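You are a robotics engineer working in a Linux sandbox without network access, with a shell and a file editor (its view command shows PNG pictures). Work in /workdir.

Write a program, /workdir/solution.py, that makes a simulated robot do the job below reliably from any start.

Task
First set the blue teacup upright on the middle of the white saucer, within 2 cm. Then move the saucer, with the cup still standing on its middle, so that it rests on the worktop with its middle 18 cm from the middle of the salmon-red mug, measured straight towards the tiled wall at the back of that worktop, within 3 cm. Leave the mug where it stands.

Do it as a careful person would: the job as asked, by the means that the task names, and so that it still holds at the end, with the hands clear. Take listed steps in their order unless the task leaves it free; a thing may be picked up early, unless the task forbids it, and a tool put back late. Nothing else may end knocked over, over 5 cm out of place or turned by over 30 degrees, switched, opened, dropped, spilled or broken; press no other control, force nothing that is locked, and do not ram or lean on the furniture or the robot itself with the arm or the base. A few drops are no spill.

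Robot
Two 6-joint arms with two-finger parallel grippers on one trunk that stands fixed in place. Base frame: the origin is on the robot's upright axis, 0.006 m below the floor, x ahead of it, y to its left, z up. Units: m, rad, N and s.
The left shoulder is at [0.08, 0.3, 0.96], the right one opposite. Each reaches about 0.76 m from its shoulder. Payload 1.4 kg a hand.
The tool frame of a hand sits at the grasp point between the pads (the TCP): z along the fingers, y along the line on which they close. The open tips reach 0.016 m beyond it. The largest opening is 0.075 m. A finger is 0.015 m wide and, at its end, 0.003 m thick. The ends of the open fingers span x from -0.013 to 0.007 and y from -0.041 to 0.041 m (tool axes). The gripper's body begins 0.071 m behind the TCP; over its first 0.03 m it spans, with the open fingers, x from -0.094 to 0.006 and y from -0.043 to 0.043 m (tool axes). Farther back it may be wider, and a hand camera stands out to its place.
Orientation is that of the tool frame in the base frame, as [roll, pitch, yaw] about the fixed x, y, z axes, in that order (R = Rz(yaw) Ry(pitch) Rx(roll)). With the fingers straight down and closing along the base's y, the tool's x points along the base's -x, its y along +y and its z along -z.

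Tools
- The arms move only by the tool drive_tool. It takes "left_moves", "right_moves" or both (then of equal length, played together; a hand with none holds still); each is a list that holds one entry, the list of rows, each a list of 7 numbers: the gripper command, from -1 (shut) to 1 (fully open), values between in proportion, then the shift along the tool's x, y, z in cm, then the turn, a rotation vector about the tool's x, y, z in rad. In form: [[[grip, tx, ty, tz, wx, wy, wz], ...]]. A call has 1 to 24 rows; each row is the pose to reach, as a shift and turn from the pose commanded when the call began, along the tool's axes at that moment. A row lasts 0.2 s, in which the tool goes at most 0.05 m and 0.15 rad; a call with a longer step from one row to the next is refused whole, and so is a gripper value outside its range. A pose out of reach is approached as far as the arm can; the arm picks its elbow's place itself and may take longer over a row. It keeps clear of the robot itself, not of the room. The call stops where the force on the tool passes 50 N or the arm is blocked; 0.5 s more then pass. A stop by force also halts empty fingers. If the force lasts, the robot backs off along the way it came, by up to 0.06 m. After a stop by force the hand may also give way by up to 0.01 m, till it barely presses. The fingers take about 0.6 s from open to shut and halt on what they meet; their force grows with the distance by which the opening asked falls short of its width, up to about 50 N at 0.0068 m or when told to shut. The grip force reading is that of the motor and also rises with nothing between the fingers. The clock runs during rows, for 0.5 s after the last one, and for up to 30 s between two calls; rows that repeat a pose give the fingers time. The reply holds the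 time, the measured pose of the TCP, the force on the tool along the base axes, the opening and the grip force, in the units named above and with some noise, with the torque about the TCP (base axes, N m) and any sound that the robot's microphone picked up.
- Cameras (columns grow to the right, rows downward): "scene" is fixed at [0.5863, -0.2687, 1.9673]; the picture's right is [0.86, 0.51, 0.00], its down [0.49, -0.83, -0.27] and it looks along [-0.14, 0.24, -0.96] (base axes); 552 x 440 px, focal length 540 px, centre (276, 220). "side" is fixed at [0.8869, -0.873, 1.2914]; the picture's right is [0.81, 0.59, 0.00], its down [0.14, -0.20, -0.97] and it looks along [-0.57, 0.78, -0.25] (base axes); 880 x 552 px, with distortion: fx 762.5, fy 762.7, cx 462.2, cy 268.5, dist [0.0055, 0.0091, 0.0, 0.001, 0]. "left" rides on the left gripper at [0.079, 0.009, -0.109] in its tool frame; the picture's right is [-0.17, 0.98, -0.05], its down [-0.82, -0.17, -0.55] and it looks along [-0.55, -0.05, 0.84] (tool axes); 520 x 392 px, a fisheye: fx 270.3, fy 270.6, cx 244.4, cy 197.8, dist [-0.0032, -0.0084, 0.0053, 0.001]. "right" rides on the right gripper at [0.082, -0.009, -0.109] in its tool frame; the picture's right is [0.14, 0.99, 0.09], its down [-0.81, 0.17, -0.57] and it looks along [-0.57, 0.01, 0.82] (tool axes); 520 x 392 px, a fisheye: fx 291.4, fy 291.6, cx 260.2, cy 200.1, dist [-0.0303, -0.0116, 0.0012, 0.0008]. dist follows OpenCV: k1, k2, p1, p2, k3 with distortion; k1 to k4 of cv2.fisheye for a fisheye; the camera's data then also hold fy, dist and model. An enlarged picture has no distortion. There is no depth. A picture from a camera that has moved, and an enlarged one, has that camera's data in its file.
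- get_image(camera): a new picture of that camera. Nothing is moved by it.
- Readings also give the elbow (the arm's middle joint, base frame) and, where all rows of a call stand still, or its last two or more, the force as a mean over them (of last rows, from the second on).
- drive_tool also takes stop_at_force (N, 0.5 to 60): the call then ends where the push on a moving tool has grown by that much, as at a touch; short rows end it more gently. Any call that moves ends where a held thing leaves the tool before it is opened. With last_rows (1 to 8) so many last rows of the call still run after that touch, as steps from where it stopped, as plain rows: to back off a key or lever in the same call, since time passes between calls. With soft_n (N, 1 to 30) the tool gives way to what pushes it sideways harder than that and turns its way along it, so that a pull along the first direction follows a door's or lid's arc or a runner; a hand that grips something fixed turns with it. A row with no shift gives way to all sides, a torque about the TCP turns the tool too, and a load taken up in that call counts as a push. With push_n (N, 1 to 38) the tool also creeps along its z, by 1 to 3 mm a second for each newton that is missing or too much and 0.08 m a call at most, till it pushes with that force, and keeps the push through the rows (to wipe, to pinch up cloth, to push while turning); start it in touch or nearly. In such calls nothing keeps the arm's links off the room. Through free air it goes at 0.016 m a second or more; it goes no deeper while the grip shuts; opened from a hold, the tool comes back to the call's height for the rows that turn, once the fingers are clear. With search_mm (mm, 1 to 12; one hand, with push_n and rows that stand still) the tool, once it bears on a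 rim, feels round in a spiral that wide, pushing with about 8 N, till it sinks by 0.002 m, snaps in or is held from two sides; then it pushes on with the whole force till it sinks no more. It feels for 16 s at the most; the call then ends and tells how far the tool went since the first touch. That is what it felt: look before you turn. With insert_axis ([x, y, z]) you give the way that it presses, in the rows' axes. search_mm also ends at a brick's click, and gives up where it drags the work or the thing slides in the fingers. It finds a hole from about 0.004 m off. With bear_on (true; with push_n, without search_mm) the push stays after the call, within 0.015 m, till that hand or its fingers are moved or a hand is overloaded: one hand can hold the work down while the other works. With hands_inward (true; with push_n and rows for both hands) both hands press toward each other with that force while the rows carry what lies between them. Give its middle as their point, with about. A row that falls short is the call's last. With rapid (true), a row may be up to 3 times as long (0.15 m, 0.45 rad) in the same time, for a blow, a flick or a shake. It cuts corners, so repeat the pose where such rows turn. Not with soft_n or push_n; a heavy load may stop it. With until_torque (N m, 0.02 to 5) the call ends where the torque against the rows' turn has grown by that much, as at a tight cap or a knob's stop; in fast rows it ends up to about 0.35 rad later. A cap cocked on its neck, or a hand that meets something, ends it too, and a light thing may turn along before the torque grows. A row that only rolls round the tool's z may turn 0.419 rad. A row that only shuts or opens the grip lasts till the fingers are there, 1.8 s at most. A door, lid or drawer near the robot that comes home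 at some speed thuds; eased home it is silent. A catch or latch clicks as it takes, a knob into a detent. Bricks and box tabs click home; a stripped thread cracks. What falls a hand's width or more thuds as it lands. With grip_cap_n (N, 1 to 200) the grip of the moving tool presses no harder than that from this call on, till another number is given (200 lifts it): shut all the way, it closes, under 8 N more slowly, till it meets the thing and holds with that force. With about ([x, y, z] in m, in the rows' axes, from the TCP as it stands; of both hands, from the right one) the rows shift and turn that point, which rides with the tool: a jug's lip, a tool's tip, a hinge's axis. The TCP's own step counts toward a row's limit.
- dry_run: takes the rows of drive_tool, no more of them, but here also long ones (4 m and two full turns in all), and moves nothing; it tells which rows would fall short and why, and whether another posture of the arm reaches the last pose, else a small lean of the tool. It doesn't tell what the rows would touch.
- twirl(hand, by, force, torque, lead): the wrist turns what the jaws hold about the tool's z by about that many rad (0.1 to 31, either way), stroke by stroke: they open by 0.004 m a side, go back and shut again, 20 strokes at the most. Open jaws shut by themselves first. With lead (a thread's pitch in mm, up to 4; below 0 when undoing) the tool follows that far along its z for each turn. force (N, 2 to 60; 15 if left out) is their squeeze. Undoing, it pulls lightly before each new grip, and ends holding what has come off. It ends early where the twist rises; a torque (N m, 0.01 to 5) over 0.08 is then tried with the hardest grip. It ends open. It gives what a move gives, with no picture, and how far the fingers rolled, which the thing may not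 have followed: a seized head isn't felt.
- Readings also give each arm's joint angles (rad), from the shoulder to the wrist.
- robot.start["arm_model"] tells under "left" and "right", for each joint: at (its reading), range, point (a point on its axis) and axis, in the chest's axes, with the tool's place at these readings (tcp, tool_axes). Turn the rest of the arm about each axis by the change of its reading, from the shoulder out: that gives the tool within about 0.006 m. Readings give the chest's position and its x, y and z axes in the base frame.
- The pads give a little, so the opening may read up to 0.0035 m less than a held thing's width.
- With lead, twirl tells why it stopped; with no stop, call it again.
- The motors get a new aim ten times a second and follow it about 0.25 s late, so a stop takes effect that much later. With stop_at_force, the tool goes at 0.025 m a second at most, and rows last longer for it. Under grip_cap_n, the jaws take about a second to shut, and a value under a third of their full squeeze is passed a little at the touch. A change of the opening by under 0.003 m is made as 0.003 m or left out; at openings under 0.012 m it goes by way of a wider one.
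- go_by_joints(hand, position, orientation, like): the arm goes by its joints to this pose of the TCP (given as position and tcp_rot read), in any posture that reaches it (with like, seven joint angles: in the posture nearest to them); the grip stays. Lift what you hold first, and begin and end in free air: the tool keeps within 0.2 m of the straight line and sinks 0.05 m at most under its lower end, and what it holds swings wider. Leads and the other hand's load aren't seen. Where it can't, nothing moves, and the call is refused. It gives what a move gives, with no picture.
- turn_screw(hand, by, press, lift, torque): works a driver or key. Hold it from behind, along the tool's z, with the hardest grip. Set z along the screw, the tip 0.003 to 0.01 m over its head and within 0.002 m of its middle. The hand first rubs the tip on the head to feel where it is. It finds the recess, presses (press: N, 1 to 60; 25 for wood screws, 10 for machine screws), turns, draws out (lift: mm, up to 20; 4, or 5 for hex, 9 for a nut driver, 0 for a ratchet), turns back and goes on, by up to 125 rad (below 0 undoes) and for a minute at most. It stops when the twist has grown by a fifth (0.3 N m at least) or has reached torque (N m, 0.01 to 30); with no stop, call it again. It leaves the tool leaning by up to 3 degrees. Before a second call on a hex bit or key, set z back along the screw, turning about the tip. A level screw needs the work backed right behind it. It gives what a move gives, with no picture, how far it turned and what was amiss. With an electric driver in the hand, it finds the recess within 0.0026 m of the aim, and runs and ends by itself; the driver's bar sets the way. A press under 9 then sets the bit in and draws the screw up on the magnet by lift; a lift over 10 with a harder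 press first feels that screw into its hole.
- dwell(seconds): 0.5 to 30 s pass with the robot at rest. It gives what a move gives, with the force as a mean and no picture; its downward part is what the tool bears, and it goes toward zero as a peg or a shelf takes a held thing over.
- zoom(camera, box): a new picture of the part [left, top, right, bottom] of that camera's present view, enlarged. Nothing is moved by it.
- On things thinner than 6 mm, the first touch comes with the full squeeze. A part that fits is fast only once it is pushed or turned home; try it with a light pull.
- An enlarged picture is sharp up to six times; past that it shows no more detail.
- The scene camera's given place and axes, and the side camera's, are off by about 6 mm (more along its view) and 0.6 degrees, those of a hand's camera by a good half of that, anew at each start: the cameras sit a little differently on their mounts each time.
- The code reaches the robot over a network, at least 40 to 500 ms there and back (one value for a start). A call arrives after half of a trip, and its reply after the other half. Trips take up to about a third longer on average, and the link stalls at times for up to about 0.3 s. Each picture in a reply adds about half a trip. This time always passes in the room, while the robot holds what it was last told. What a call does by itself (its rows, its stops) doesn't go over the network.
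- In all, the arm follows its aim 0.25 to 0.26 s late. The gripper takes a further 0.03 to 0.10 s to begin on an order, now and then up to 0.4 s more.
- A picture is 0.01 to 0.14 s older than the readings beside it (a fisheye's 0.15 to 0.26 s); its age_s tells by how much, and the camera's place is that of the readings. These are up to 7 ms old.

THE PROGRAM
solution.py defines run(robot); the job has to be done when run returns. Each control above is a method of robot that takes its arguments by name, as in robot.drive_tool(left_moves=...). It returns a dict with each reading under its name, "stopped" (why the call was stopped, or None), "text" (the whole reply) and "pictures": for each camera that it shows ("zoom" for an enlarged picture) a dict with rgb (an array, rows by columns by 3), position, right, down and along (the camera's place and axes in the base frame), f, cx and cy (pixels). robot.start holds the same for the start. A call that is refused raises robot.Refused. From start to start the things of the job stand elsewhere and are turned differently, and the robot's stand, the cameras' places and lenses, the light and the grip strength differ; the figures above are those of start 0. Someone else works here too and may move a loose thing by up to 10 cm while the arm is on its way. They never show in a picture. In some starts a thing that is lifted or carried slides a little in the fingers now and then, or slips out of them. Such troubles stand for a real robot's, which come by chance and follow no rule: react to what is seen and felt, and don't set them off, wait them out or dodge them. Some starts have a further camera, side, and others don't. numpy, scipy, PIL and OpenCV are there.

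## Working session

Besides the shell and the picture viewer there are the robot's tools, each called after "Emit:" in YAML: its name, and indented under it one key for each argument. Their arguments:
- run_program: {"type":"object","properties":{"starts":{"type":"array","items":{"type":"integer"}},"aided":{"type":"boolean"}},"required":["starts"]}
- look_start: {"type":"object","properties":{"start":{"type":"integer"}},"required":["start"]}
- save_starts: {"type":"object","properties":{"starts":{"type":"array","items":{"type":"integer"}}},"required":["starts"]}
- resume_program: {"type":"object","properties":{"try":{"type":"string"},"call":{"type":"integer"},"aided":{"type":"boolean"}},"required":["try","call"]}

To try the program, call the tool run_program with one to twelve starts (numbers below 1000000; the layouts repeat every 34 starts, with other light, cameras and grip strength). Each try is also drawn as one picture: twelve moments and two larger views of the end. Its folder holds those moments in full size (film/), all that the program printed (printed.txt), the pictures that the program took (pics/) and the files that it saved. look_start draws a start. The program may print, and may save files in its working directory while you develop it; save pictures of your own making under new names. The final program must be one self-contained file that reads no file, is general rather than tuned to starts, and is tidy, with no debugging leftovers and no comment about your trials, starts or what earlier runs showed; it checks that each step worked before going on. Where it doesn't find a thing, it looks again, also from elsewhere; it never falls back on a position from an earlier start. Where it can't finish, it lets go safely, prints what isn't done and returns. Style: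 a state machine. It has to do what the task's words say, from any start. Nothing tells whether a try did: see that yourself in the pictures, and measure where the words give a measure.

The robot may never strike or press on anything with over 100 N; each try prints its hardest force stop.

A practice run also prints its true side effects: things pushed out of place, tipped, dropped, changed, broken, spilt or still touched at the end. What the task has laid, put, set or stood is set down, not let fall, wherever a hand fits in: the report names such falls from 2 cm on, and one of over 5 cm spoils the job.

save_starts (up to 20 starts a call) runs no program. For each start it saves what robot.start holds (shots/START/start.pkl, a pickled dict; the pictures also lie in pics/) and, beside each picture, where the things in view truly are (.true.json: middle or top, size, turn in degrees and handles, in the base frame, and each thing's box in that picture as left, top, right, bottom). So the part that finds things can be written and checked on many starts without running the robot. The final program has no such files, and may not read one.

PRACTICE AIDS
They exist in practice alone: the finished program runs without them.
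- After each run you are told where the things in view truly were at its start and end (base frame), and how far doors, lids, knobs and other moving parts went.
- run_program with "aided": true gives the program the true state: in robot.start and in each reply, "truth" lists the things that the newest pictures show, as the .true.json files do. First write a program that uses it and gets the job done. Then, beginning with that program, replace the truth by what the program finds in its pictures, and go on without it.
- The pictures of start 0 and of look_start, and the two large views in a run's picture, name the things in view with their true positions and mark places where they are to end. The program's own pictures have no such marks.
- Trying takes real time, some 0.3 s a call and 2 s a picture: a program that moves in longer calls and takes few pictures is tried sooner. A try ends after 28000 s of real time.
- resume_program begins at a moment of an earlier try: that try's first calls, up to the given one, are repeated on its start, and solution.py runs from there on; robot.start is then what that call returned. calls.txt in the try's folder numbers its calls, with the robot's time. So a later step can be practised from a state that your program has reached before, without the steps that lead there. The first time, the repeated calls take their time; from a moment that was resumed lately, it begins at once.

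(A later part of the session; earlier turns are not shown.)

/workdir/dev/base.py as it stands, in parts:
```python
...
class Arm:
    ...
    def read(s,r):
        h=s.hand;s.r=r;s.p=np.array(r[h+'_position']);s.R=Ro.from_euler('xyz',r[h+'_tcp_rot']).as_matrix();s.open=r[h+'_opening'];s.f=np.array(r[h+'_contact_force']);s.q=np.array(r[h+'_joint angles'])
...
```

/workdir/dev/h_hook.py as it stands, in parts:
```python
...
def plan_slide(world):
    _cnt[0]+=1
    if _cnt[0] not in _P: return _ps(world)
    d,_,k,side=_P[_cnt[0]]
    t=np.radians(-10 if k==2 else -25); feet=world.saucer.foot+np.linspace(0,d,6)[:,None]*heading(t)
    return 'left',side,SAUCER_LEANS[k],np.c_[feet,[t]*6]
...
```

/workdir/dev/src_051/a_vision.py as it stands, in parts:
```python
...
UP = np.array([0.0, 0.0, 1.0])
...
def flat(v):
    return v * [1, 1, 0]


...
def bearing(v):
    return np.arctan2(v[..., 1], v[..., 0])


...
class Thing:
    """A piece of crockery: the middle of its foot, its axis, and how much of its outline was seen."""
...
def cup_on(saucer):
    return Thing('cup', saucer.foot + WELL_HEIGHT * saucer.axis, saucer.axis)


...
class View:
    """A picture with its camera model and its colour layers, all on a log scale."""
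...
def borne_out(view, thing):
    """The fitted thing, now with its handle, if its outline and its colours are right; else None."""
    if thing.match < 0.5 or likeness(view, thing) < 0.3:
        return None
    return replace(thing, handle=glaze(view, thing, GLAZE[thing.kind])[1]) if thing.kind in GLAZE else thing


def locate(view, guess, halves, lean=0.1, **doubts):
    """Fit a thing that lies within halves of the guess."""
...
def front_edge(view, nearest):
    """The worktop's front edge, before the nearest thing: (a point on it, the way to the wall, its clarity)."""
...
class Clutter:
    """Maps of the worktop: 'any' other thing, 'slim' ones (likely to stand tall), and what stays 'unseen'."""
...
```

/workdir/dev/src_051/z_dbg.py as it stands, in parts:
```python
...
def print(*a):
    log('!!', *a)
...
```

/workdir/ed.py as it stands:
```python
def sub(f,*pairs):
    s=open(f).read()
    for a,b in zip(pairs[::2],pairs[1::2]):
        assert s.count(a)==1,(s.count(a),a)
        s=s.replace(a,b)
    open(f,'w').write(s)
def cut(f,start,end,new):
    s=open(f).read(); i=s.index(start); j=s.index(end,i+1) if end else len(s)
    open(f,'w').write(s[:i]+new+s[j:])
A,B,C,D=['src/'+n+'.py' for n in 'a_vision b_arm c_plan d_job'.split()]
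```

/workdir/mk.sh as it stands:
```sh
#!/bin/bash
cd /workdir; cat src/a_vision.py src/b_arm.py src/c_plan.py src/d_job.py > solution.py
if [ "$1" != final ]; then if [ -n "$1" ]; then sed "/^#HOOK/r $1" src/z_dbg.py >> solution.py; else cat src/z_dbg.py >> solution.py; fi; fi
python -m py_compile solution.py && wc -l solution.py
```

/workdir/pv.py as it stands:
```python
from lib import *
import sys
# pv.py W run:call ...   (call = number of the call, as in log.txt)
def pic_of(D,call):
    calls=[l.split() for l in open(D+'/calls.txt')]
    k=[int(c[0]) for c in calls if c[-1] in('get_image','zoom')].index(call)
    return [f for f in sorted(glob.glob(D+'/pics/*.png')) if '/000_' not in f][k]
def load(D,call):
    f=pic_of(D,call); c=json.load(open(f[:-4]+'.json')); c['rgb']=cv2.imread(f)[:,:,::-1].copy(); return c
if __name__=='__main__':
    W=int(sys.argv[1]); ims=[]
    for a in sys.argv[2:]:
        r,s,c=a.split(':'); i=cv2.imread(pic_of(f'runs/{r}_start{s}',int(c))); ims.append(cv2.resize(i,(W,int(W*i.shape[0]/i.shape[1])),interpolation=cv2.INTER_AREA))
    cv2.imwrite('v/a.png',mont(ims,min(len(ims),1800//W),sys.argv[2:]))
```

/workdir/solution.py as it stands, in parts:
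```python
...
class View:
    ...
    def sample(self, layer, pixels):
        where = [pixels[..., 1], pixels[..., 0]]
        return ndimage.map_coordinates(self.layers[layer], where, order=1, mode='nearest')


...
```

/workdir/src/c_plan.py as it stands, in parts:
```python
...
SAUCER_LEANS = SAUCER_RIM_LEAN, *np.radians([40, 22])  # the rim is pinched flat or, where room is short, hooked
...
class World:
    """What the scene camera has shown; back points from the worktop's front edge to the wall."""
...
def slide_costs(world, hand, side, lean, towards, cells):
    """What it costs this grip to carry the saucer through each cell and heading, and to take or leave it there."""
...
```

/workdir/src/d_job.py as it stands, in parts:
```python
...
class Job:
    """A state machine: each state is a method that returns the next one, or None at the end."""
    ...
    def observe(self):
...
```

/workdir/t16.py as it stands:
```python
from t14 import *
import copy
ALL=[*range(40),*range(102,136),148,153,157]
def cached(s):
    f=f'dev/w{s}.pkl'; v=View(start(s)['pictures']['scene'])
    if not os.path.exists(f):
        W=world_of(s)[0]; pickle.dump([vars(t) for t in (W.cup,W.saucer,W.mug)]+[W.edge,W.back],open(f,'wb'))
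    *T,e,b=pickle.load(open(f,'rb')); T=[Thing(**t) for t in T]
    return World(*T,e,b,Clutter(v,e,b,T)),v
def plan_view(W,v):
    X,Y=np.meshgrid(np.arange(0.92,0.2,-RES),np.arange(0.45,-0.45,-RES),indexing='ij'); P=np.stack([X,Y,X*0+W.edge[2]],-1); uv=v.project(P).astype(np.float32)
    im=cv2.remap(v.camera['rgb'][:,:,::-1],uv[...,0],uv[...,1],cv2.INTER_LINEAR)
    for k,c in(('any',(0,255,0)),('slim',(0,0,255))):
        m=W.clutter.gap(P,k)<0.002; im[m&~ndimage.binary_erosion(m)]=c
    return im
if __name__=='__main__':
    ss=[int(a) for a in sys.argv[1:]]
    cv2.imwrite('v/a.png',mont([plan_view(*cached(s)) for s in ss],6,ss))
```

```bash
cd /workdir && cat t8.py | head -50; sed -n '/^def solid/,$p' src/a_vision.py; sed -n 65,75p runs/052_start261/log.txt
```

```text
from lib import *
import time,sys
for f in 'a_vision b_arm c_plan'.split(): exec(open(f'src/{f}.py').read())
np.set_printoptions(precision=3,suppress=True,linewidth=200)
st=start(0)
print(forward('right',FOLDED)[0], [ (inverse(h,np.array(st[h+'_position']),Rotation.from_euler('xyz',st[h+'_tcp_rot']).as_matrix()),st[h+'_joint angles']) for h in SHOULDER])
def world_of(s):
    L=layout(s); v=View(start(s)['pictures']['scene']); T={}
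    for k in ('saucer','cup','mug'):
        t=search(v,[Thing(k,0*UP,scale=sc) for sc in ((0.95,1.05) if k=='mug' else (1,))],grid(np.r_[L[k],L['z']],(0.04,0.04,0),0.004))[0][1]
        T[k]=fit(v,t,rise=0.0001,lean=0.0001,growth=0.05 if k=='mug' else 1e-5)
        if k in GLAZE: T[k].handle=glaze(v,T[k],GLAZE[k])[1]
    e,b,q=front_edge(v,min((t.foot for t in T.values()),key=lambda p:p[0]))
    return World(T['cup'],T['saucer'],T['mug'],e,b,Clutter(v,e,b,T.values())),v
def draw(im,hand,q,col):
    place,axes,el,wr=forward(hand,q)
    for b in HAND_BALLS[[0,2,4,7,9,10,11]]: cv2.circle(im,px(place+axes@b[:3]),int(b[3]/RES),col,1)
    cv2.line(im,px(el),px(wr),col,2)
RES=0.003
px=lambda p:(int((0.45-p[1])/RES),int((0.92-p[0])/RES))
if __name__=='__main__':
  ims=[];ss=[int(a) for a in sys.argv[1:]]
  for s in ss:
    W,v=world_of(s); t0=time.time()
    X,Y=np.meshgrid(np.arange(0.92,0.2,-RES),np.arange(0.45,-0.45,-RES),indexing='ij'); P=np.stack([X,Y,X*0+W.edge[2]],-1); uv=v.project(P).astype(np.float32)
    im=cv2.remap(v.camera['rgb'][:,:,::-1],uv[...,0],uv[...,1],cv2.INTER_LINEAR); m=W.clutter.gap(P)<0.002; im[m&~ndimage.binary_erosion(m)]=(0,0,255)
    hand,side,toward=choose_cup_grip(W); c,q,toward,lean=plan_pinch(W,hand,side,W.cup,[toward]); draw(im,hand,q,(255,200,0))
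    c2,q2,_,tilt=plan_set_down(W,hand,pinched_cup(side),Thing('cup',W.saucer.foot+0.006*UP))
    o=f'{s} mh{np.degrees(bearing(W.mug.handle)):.0f} cup {hand[0]}{side} to{np.degrees(toward):.0f} b{np.degrees(lean):.0f} cr{W.crowding(hand,q[None],[W.mug])[0]:.1f} t{np.degrees(tilt):.0f} cr{W.crowding(hand,q2[None],[W.mug])[0]:.1f}'
    for k in range(3):
        W.cup=replace(W.cup,foot=W.saucer.foot)
        hand,side,way=plan_slide(W); feet,tw=way[:,:3],way[:,3]
        pl,ax=rim_pinch(W.saucer,tw,SAUCER_RIM_LEAN,side); qs=inverse(hand,pl+feet-feet[0],ax)
        o+=f' | {hand[0]}{side} {np.degrees(tw[0]):.0f}>{np.degrees(tw[-1]):.0f} cr{W.crowding(hand,qs,[W.mug]).max():.1f} e{qs[:,2].min():.2f} sg{(W.clutter.gap(feet)-0.0745).min():.3f}'
        cv2.polylines(im,[np.array([px(p) for p in feet])],False,(0,255,0),1); cv2.circle(im,px(feet[-1]),int(0.0745/RES),(0,255,0),1); draw(im,hand,qs[-1],(0,255,255)); draw(im,hand,qs[0],(255,0,255))
        W.saucer=replace(W.saucer,foot=feet[-1])
        if length(flat(feet[-1]-W.goal))<0.005: break
    print(o,f'{time.time()-t0:.1f}s'); ims.append(im)
  cv2.imwrite('v/a.png',mont(ims,6,ss))
def solid(mask):
    return ndimage.binary_fill_holes(ndimage.binary_closing(mask, iterations=3))


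def off_colour(view, pixels, top):
    """Where the colour is not that of the bare worktop round about."""
    colour = colours(view, pixels, 2)
    usual = np.median(colour[top], 0)
    odd = length(colour - usual) > 0.35
    for _ in range(6):
        bare = (top & ~ndimage.binary_dilation(odd))[..., None] * 1.0
        ground = ((ndimage.gaussian_filter(colour * bare, (10, 10, 0)) + 0.01 * usual)
                  / (ndimage.gaussian_filter(bare, (10, 10, 0)) + 0.01))
        odd = ndimage.gaussian_filter(np.minimum(length(colour - ground), 0.5), 1.2) > 0.23
    return top & odd


def sharp_lines(view, pixels, top):
    """Where there is finer detail than on the bare worktop, which gives away glass and dark things."""
    light = view.layers['light']
    view.layers['detail'] = np.sqrt(ndimage.gaussian_filter((light - ndimage.gaussian_filter(light, 1.6)) ** 2, 2))
    detail = view.sample('detail', pixels)
    clear = top & (detail > max(0.045, 1.8 * np.median(detail[top])))
    faint = top & (detail > max(0.027, 2.4 * np.percentile(detail[top], 25)))
    return ndimage.binary_dilation(clear, iterations=6, mask=faint)


class Clutter:
    """Maps of the worktop: 'any' other thing, 'slim' ones (likely to stand tall), and what stays 'unseen'."""
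    CELL = 0.004
    TALLEST, BROAD = 0.32, 0.082

    def __init__(self, view, edge, back, things):
        self.eye, self.edge, self.back = view.eye, edge, back
        cells = grid(np.array([0.6, 0, edge[2]]), (0.4, 0.6, 0), self.CELL).reshape(201, 301, 3)
        self.corner = cells[0, 0]
        pixels = view.project(cells)
        shown = view.shows(pixels)
        top = shown & ((cells - edge) @ back > 0.012)
        apart = np.ones_like(top)
        for thing in things:
            for centre in np.linspace(2 * thing.foot - thing.mouth, thing.mouth, 7):  # with its mirror image
                apart &= length(cells - self.shadow(centre)) > max(RIM[thing.kind][0] + 0.014, 0.062)
                if thing.kind in HANDLE:
                    apart &= length(cells - self.shadow(centre + 0.055 * thing.handle)) > 0.04
        lines, odd = sharp_lines(view, pixels, top) & apart, solid(off_colour(view, pixels, top)) & apart
        lined = self.distance(ndimage.binary_fill_holes(self.distance(lines) < 0.013)) < -0.023
        taken = ndimage.binary_opening(odd | lined, iterations=3)
        slivers = odd & lines & (self.distance(taken) > 0.03)  # of things that the picture's border cuts off
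        self.gaps = {'unseen': self.distance(~shown), 'not bare': self.distance(taken | ~top | ~apart)}
        broad = self.distance(self.gaps['not bare'] < -self.BROAD) < self.BROAD + 0.01
        slim = ndimage.binary_opening(taken & ~broad, iterations=4)
        for kind, mask in (('any', taken), ('slim', slim)):
            cut_off = ~shown & (self.distance((mask | slivers) & (self.gaps['unseen'] < 0.015)) < 0.08)
            self.gaps[kind] = np.maximum(self.distance(mask | cut_off), -0.02)

    def distance(self, mask):
        if not mask.any():
            return np.ones(mask.shape)
        return (ndimage.distance_transform_edt(~mask) - ndimage.distance_transform_edt(mask)) * self.CELL

    def shadow(self, points):
        return self.eye + (points - self.eye) * ((self.eye[2] - self.edge[2]) / (self.eye[2] - points[..., 2:]))

    def gap(self, points, kind='any'):
        """How far the points are at least from whatever may stand there."""
        gaps = [ndimage.map_coordinates(self.gaps[name], np.moveaxis((p - self.corner) / self.CELL, -1, 0)[:2],
                                        order=1, mode='nearest')
                for name, p in ((kind, points), ('not bare', self.shadow(points)))]
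        beyond = points - self.edge
        return np.max([*gaps, -beyond @ self.back, beyond[..., 2] - self.TALLEST], 0)
== survey call 44 t=80.0 
  45 search saucer [(1.48, [556, 60]), (1.05, [904, 48]), (0.65, [800, 532])]
  46 fit saucer [556  60 914] ax[-0.  0.] s1.000 m1.00
  46 fit saucer [556  60 914] ax[-0.  0.] s1.000 m1.00
  46 fit cup [552  63 921] ax[0. 0.] s1.012 m0.91
  46 search mug [(1.43, [444, 232]), (0.99, [852, -104]), (0.94, [444, 232])]
  47 fit mug [445 234 914] ax[0. 0.] s1.025 m0.76
  47 fit mug [445 234 914] ax[0. 0.] s1.025 m0.77
== reach_for_saucer call 47 t=80.0 
  49 go [ 468   52 1022] err[ 0  0 -1] b23 e0.26 L0.0 o0.0301 T[556  54 947]y-81t0 S[560  49 919]y169t0
== straddle_rim call 49 t=89.8 ('left', -1, 10, 22)
```

```bash
cd /workdir && cat > t25.py <<'EOF'
from t16 import *
from pv import load
def world_at(D,call,S,M):
    v=View(load(D,call),'scene'); z=View(load(D,call+1)); zm=View(load(D,call+2))
    sa=locate(z,Thing('saucer',np.array(S)),(0.01,0.01,0),lean=1e-4,rise=1e-4); cu=borne_out(z,locate(z,cup_on(sa),(0.04,0.04,0),rise=0.002,lean=0.01,growth=0.01))
    mu=borne_out(zm,locate(zm,Thing('mug',np.array(M),scale=1.025),(0.01,0.01,0),lean=1e-4,rise=1e-4))
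    e,b,_=front_edge(v,mu.foot); T=[cu,sa,mu]; return World(*T,e,b,Clutter(v,e,b,T)),v
W,v=world_at('runs/052_start261',45,[.556,.060,.914],[.445,.234,.914])
print('handle',np.degrees(bearing(W.cup.handle)),np.degrees(bearing(W.mug.handle)))
tw=np.radians(np.arange(-100,101,10))
cells=np.linspace(W.saucer.foot,W.goal,8)[:,None]
np.set_printoptions(precision=1)
for g in [('right',1,SAUCER_LEANS[0]),('right',-1,SAUCER_LEANS[0]),('left',1,SAUCER_LEANS[0]),('left',-1,SAUCER_LEANS[0])]:
    ca,ch=slide_costs(W,*g,tw,cells); print(g[:2])
    for t,r in zip(tw,ca[...,0]):
        if np.isfinite(r).any(): print('  ',round(np.degrees(t)),r)
h,s,l,way=plan_slide(W); print(h,s,l,(way*[1e3,1e3,1e3,57.3])[::3].round())
cv2.imwrite('v/a.png',cv2.resize(plan_view(W,v),None,fx=3,fy=3))
EOF
python t25.py | tail -n +2
```

```text
handle -83.99995560020362 95.99999999999358
('right', 1)
   -10 [  6.4 785.9   inf   inf   inf   inf   inf   inf]
   0 [   4.8   10.  1710.8 3321.8    inf    inf    inf    inf]
   10 [   4.6    4.6   42.9 3008.  3343.6    inf    inf    inf]
   20 [   4.3    4.3    4.4  144.4 3224.2 3343.4    inf    inf]
   30 [   4.2    4.2    4.2    4.6  274.4 3226.  3323.4    inf]
   40 [   4.1    4.1    4.1    4.1    5.   306.7 2917.  3278.2]
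   50 [   4.2    4.1    4.1    4.1    4.1    5.1  149.  1010.8]
   60 [ 4.4  4.3  4.3  4.2  4.2  4.2  4.6 11.9]
   70 [5.  4.6 4.5 4.5 4.4 4.4 4.4 4.5]
   80 [inf inf inf inf inf inf 4.7 inf]
('right', -1)
   10 [   4.4    4.4    4.8  175.  2281.6 3237.5 3384.5    inf]
   20 [   4.2    4.2    4.2    4.4  123.  2591.3 3252.6 3418.6]
   30 [   4.1    4.1    4.1    4.1    4.2  174.7 3224.8 3302. ]
   40 [   4.1    4.1    4.1    4.1    4.1    4.3  313.8 3261.5]
   50 [  4.3   4.2   4.2   4.2   4.2   4.2   4.4 380.9]
   60 [4.5 4.5 4.4 4.4 4.3 4.3 4.3 inf]
   70 [4.8 4.7 4.7 4.6 4.6 4.7 inf inf]
   80 [9.5 5.7 4.9 5.1 inf inf inf inf]
   90 [33.9  inf  inf  inf  inf  inf  inf  inf]
('left', 1)
   -80 [3403.6 3374.2 3272.5    inf    inf    inf    inf    inf]
   -70 [3306.5 3311.5 3292.1 3328.6 3251.3  117.7    inf    inf]
   -60 [3251.9 3402.  3357.3 3235.8 3272.  3259.9  143.4   83.5]
   -50 [3415.  3287.4 3358.3 3323.4 3280.2 3236.5 3265.5  240.1]
   -40 [3366.4 3441.9 3344.1 3305.7 3294.3 3309.1 3224.2 3289.4]
   -30 [3216.1 3377.7 3441.7 3407.6 3297.  3293.2 3306.  3225.7]
   -20 [ 495.4 3277.3 3441.4 3441.6 3441.7 3351.1 3324.5 3322.5]
   -10 [   5.5  784.9 3305.8 3441.6 3441.6 3438.5 3378.7 3388.2]
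   0 [   4.4    9.5 1710.2 3320.9 3441.7 3441.6 3380.  3387.1]
   10 [   inf    4.6   42.8 3007.9 3343.3 3441.8 3441.7 3364.5]
   20 [   inf    inf    inf    inf    inf 3343.5 3442.  3441.9]
('left', -1)
   -50 [3265.1 3267.3 3442.1    inf    inf    inf    inf    inf]
   -40 [3272.2 3418.4 3286.7 3441.9 3420.8 3429.2 3266.7    inf]
   -30 [3422.7 3313.1 3418.3 3331.1 3424.3 3417.3 3433.6 3276.3]
   -20 [3221.1 3353.6 3270.6 3362.8 3357.7 3440.  3441.6 3395.7]
   -10 [  10.3 1478.1 3254.3 3236.5 3325.3 3363.2 3441.6 3441.6]
   0 [   4.6    6.1  466.1 3138.9 3229.2 3331.4 3329.2 3441.6]
   10 [   4.9    4.8    5.1  175.2 2281.6 3237.4 3384.3 3257.2]
   20 [   5.2    5.1    5.     5.   123.5 2591.7 3252.9 3418.7]
   30 [   5.4    5.3    5.3    5.2    5.2  175.6 3225.5 3302.7]
   40 [   inf    inf    5.4    5.4    5.3    5.5  314.9 3262.5]
   50 [  inf   inf   inf   inf   inf   5.7   5.7 382.1]
right 1 1.1693705988362009 [[556.  60. 914.  50.]
 [555. 105. 914.  50.]
 [570. 150. 914.  50.]
 [605. 196. 914.  58.]
 [622. 241. 914.  69.]]
```

View /workdir/v/a.png

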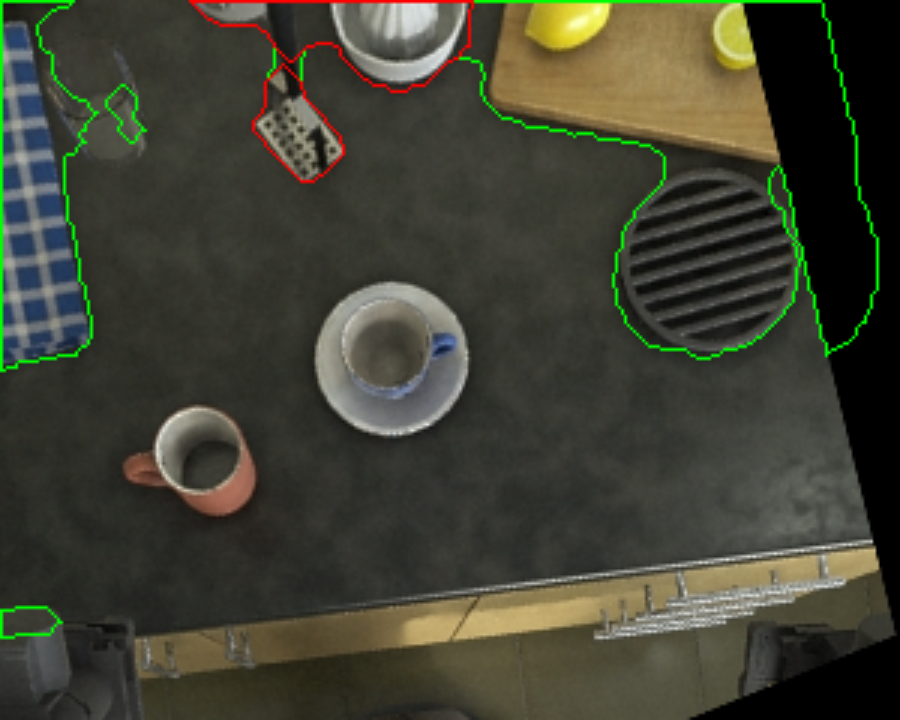

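```bash
cd /workdir && grep -A3 "== survey" runs/052_start261/log.txt | grep "fit saucer" | uniq; cat >> t25.py <<'EOF'
old={}; 
for f in 'a_vision b_arm c_plan'.split(): exec(open(f'dev/src_051/{f}.py').read(),old.__setitem__('__name__','__main__') or old)
for dz in (0,0.0005,0.001,0.002):
    W2=replace(W,edge=flat(W.edge)+(W.saucer.foot[2]+dz)*UP); print(dz,old['plan_slide'](W2)[:3],plan_slide(W2)[:3],slide_costs(W2,'right',1,SAUCER_LEANS[0],tw,cells)[0].min().round(1))
EOF
python t25.py | tail -4; for f in runs/04[37]*/log.txt runs/050*/log.txt; do grep -A3 "== survey" $f | grep "fit saucer" | awk 'NR%2==0' | sed 's/.*saucer \[//; s/\].*//' | awk '{printf "%s ",$3}'; echo -n "| "; done
```

```text
  5 fit saucer [556  60 914] ax[0. 0.] s1.000 m1.00
  16 fit saucer [556  60 914] ax[-0.  0.] s1.000 m1.00
  46 fit saucer [556  60 914] ax[-0.  0.] s1.000 m1.00
  73 fit saucer [544  61 914] ax[-0.  0.] s1.000 m0.83
  102 fit saucer [544  61 914] ax[-0.  0.] s1.000 m1.00
  126 fit saucer [541  63 914] ax[-0. -0.] s1.000 m0.82
  154 fit saucer [541  63 914] ax[ 0. -0.] s1.000 m1.00
  178 fit saucer [620 260 914] ax[ 0. -0.] s1.000 m0.99
0 ('right', 1, np.float64(1.1693705988362009)) ('right', 1, np.float64(1.1693705988362009)) 4.1
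0.0005 ('right', 1, np.float64(1.1693705988362009)) ('right', 1, np.float64(1.1693705988362009)) 5.3
0.001 ('right', 1, np.float64(1.1693705988362009)) ('right', 1, np.float64(1.1693705988362009)) 6.8
0.002 ('left', -1, np.float64(0.3839724354387525)) ('right', 1, np.float64(1.1693705988362009)) 10.8
938 938 938 938 | 911 911 911 911 | 925 925 925 925 | 934 934 934 | 913 913 913 | 922 922 922 | 914 914 914 914 | 914 914 914 914 | 900 900 900 900 | 927 927 927 | 920 920 920 | 918 918 918 918 918 918 | 906 906 906 | 931 931 931 | 900 900 900 | 903 903 903 | 
```

```bash
cd /workdir && cat > t26.py <<'EOF'
from pv import *
for f in 'a_vision b_arm c_plan d_job'.split(): exec(open(f'dev/src_051/{f}.py').read())
np.set_printoptions(precision=4,suppress=True,linewidth=200)
D='runs/052_start261'
class R:
    start=start(23); n=0
    def get_image(s,camera): s.n+=1; return {'pictures':{camera:load(D,s.n)}}
    def zoom(s,**k): s.n+=1; return {'pictures':{'zoom':load(D,s.n)}}
r=R(); J=Job(r)
for n in (3,44): r.n=n; W=J.world=J.observe(); print(W.edge,W.saucer.foot,W.back,W.goal,np.degrees(bearing(W.cup.handle)),np.degrees(bearing(W.mug.handle)))
h,s,l,way=plan_slide(W); print(h,s,l)
tw=np.radians(np.arange(-100,101,10)); cells=np.linspace(W.saucer.foot,W.goal,8)[:,None]
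np.set_printoptions(precision=1)
ca,ch=slide_costs(W,'right',1,SAUCER_LEANS[0],tw,cells)
for t,r_ in zip(tw,ca[...,0]):
    if np.isfinite(r_).any(): print('  ',round(np.degrees(t)),r_)
cells=W.goal+np.stack(np.meshgrid(*[np.arange(-5,6)*0.015]*2,[0],indexing='ij'),-1)[:,:,0]
ca,ch=slide_costs(W,'right',1,SAUCER_LEANS[0],tw,cells); print(ch[15:19,4:7,4:7].reshape(4,9))
EOF
python t26.py
```

```text
[0.324  0.     0.9141] [0.556  0.0597 0.9141] [0.992  0.1262 0.    ] [0.6233 0.2568 0.9141] -83.99944193201618 96.00000000003152
[0.324  0.     0.9141] [0.5559 0.0597 0.9141] [0.992  0.1262 0.    ] [0.6233 0.2568 0.9141] -83.99994356503265 96.00000000001515
left -1 0.3839724354387525
   -10 [  6.4 798.5   inf   inf   inf   inf   inf   inf]
   0 [   4.8   10.3 1754.6 3324.5    inf    inf    inf    inf]
   10 [   4.6    4.8   46.2 3100.1 3343.5    inf    inf    inf]
   20 [   4.3    4.7    5.2  156.3 3226.3 3343.3    inf    inf]
   30 [   4.2    4.9    6.4    5.5  298.6 3228.7 3330.1    inf]
   40 [   4.1    5.3    8.9    7.2    5.5  339.6 3066.1 3308.1]
   50 [   4.2    6.3   13.8   14.     7.9   10.2  190.  1097.9]
   60 [ 4.4  7.  18.9 23.1 19.1 17.7 33.7 42. ]
   70 [ 5.   7.7 26.  34.8 37.  37.2 36.3 30. ]
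   80 [inf inf inf inf inf inf 40. inf]
[[ 91.3 258.5 326.3  26.6 109.8 251.5   5.5  25.1  96.6]
 [  3.4  16.8  75.8   3.5   4.2  13.4   3.6   3.7   3.8]
 [  3.6   3.8   3.9   3.9   3.6   3.4   4.1   inf   inf]
 [  4.3   4.1   inf   inf   inf   inf   inf   inf   inf]]
```

```bash
cd /workdir && cat >> t26.py <<'EOF'
RES=0.0015
exec('def plan_view'+open('t16.py').read().split('def plan_view')[1].split('if __name')[0])
cv2.imwrite('v/a.png',plan_view(W,View(load(D,45))))
EOF
python t26.py >/dev/null; sed -n '/^class View/,/^def outline/p' src/a_vision.py
```

```text
class View:
    """A picture with its camera model and its colour layers, all on a log scale."""

    def __init__(self, picture, name=None):
        self.camera, self.name = picture, name
        self.eye = np.array(picture['position'], float)
        self.axes = np.array([picture[k] for k in ('right', 'down', 'along')], float)
        rgb = cv2.GaussianBlur(picture['rgb'].astype(np.float32), (0, 0), 0.7)
        r, g, b = np.log(rgb + 14).transpose(2, 0, 1)
        self.layers = {'light': g - np.percentile(g, 15), 'not blue': 1.7 * r - b, 'not red': 1.5 * g - 0.7 * r,
                       'blue': b - r - np.median(b - r), 'red': r - g - np.median(r - g)}
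        self.layers['free'] = np.ones(r.shape, np.float32)
        self.size = np.array(r.shape[::-1])

    def ignore(self, cup):
        """Leave out the part of the picture that this cup covers."""
        pixels = self.project(cup.place(cup_skin() * [1.08, 1.08, 1.06])).clip(-1e4, 1e4).astype(np.int32)
        cv2.fillConvexPoly(self.layers['free'], cv2.convexHull(pixels), 0)

    def project(self, points):
        x, y, z = np.moveaxis((points - self.eye) @ self.axes.T, -1, 0)
        c = self.camera
        if c.get('model') == 'fisheye':
            r = np.hypot(x, y) + 1e-9
            angle = np.arctan2(r, z)
            k = angle * np.polyval([*c['dist'][::-1], 1], np.minimum(angle, 1.3) ** 2) / r
        else:
            k = 1 / np.maximum(z, 1e-6)
        return np.stack([c['cx'] + c['f'] * x * k, c['cy'] + c.get('fy', c['f']) * y * k], -1) - 0.5

    def pixels_per_metre(self, point):
        return self.camera['f'] / length(point - self.eye)

    def shows(self, pixels):
        return ((pixels >= 0) & (pixels <= self.size - 1)).all(-1) & (self.sample('free', pixels) > 0.5)

    def sample(self, layer, pixels):
        where = [pixels[..., 1], pixels[..., 0]]
        return ndimage.map_coordinates(self.layers[layer], where, order=1, mode='nearest')


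def outline(thing, eye):
```

View /workdir/v/a.png

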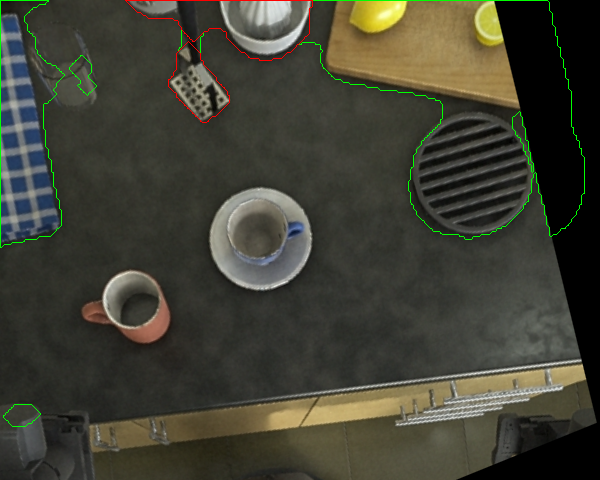

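```bash
cd /workdir && python - <<'EOF'
from ed import *
sub(A,
"""    def shows(self, pixels):
        return ((pixels >= 0) & (pixels <= self.size - 1)).all(-1) & (self.sample('free', pixels) > 0.5)
""",
"""    def frames(self, pixels):
        return ((pixels >= 0) & (pixels <= self.size - 1)).all(-1)

    def shows(self, pixels):
        return self.frames(pixels) & (self.sample('free', pixels) > 0.5)
""",
"shown = view.shows(pixels)\n        top","shown = view.frames(pixels)\n        top")
EOF
sed -i 's#dev/src_051/#src/#' t26.py; python t26.py; grep -n "shows(" src/*.py; ./mk.sh final; awk 'length>120' solution.py | wc -l; python -m pyflakes solution.py 2>&1 | head; md5sum solution.py; rm -rf dev/src_056; cp -r src dev/src_056
```

```text
[0.324  0.     0.9141] [0.556  0.0597 0.9141] [0.992  0.1262 0.    ] [0.6233 0.2568 0.9141] -83.99944193201618 96.00000000003152
[0.324  0.     0.9141] [0.5559 0.0597 0.9141] [0.992  0.1262 0.    ] [0.6233 0.2568 0.9141] -83.99994356503265 96.00000000001515
right 1 1.1693705988362009
   -10 [  6.4 798.4   inf   inf   inf   inf   inf   inf]
   0 [   4.8   10.2 1754.6 3324.5    inf    inf    inf    inf]
   10 [   4.6    4.6   46.  3100.1 3343.5    inf    inf    inf]
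   20 [   4.3    4.3    4.4  156.1 3226.3 3343.3    inf    inf]
   30 [   4.1    4.2    4.2    4.6  298.6 3228.5 3328.7    inf]
   40 [   4.1    4.1    4.1    4.1    5.1  338.  3052.7 3282.7]
   50 [   4.2    4.1    4.1    4.1    4.1    5.2  169.5 1069.2]
   60 [ 4.4  4.3  4.3  4.2  4.2  4.2  4.7 13.5]
   70 [5.  4.6 4.5 4.5 4.4 4.4 4.4 4.5]
   80 [inf inf inf inf inf inf 4.7 inf]
[[ 89.5 256.4 323.9  24.5 107.3 248.7   3.2  22.5  93.8]
 [  1.2  14.2  73.    0.8   1.4  10.8   0.8   0.8   1.2]
 [  0.8   0.8   1.1   0.8   0.8   0.9   0.8   inf   inf]
 [  0.8   0.8   inf   inf   inf   inf   inf   inf   inf]]
src/a_vision.py:137:    def shows(self, pixels):
src/a_vision.py:172:        steps.append(step * view.shows(inner))
src/a_vision.py:211:        good = ((inner - outer).max(1) > 0.08) & (best > 0) & (best < len(steps) - 1) & view.shows(pixels)
src/a_vision.py:290:        seen, colour = view.shows(pixels), colours(view, pixels, 3)
1229 solution.py
0
python3.13: No module named pyflakes
efee377649f8cd8cbd0b2a3a984a1fe0  solution.py
```

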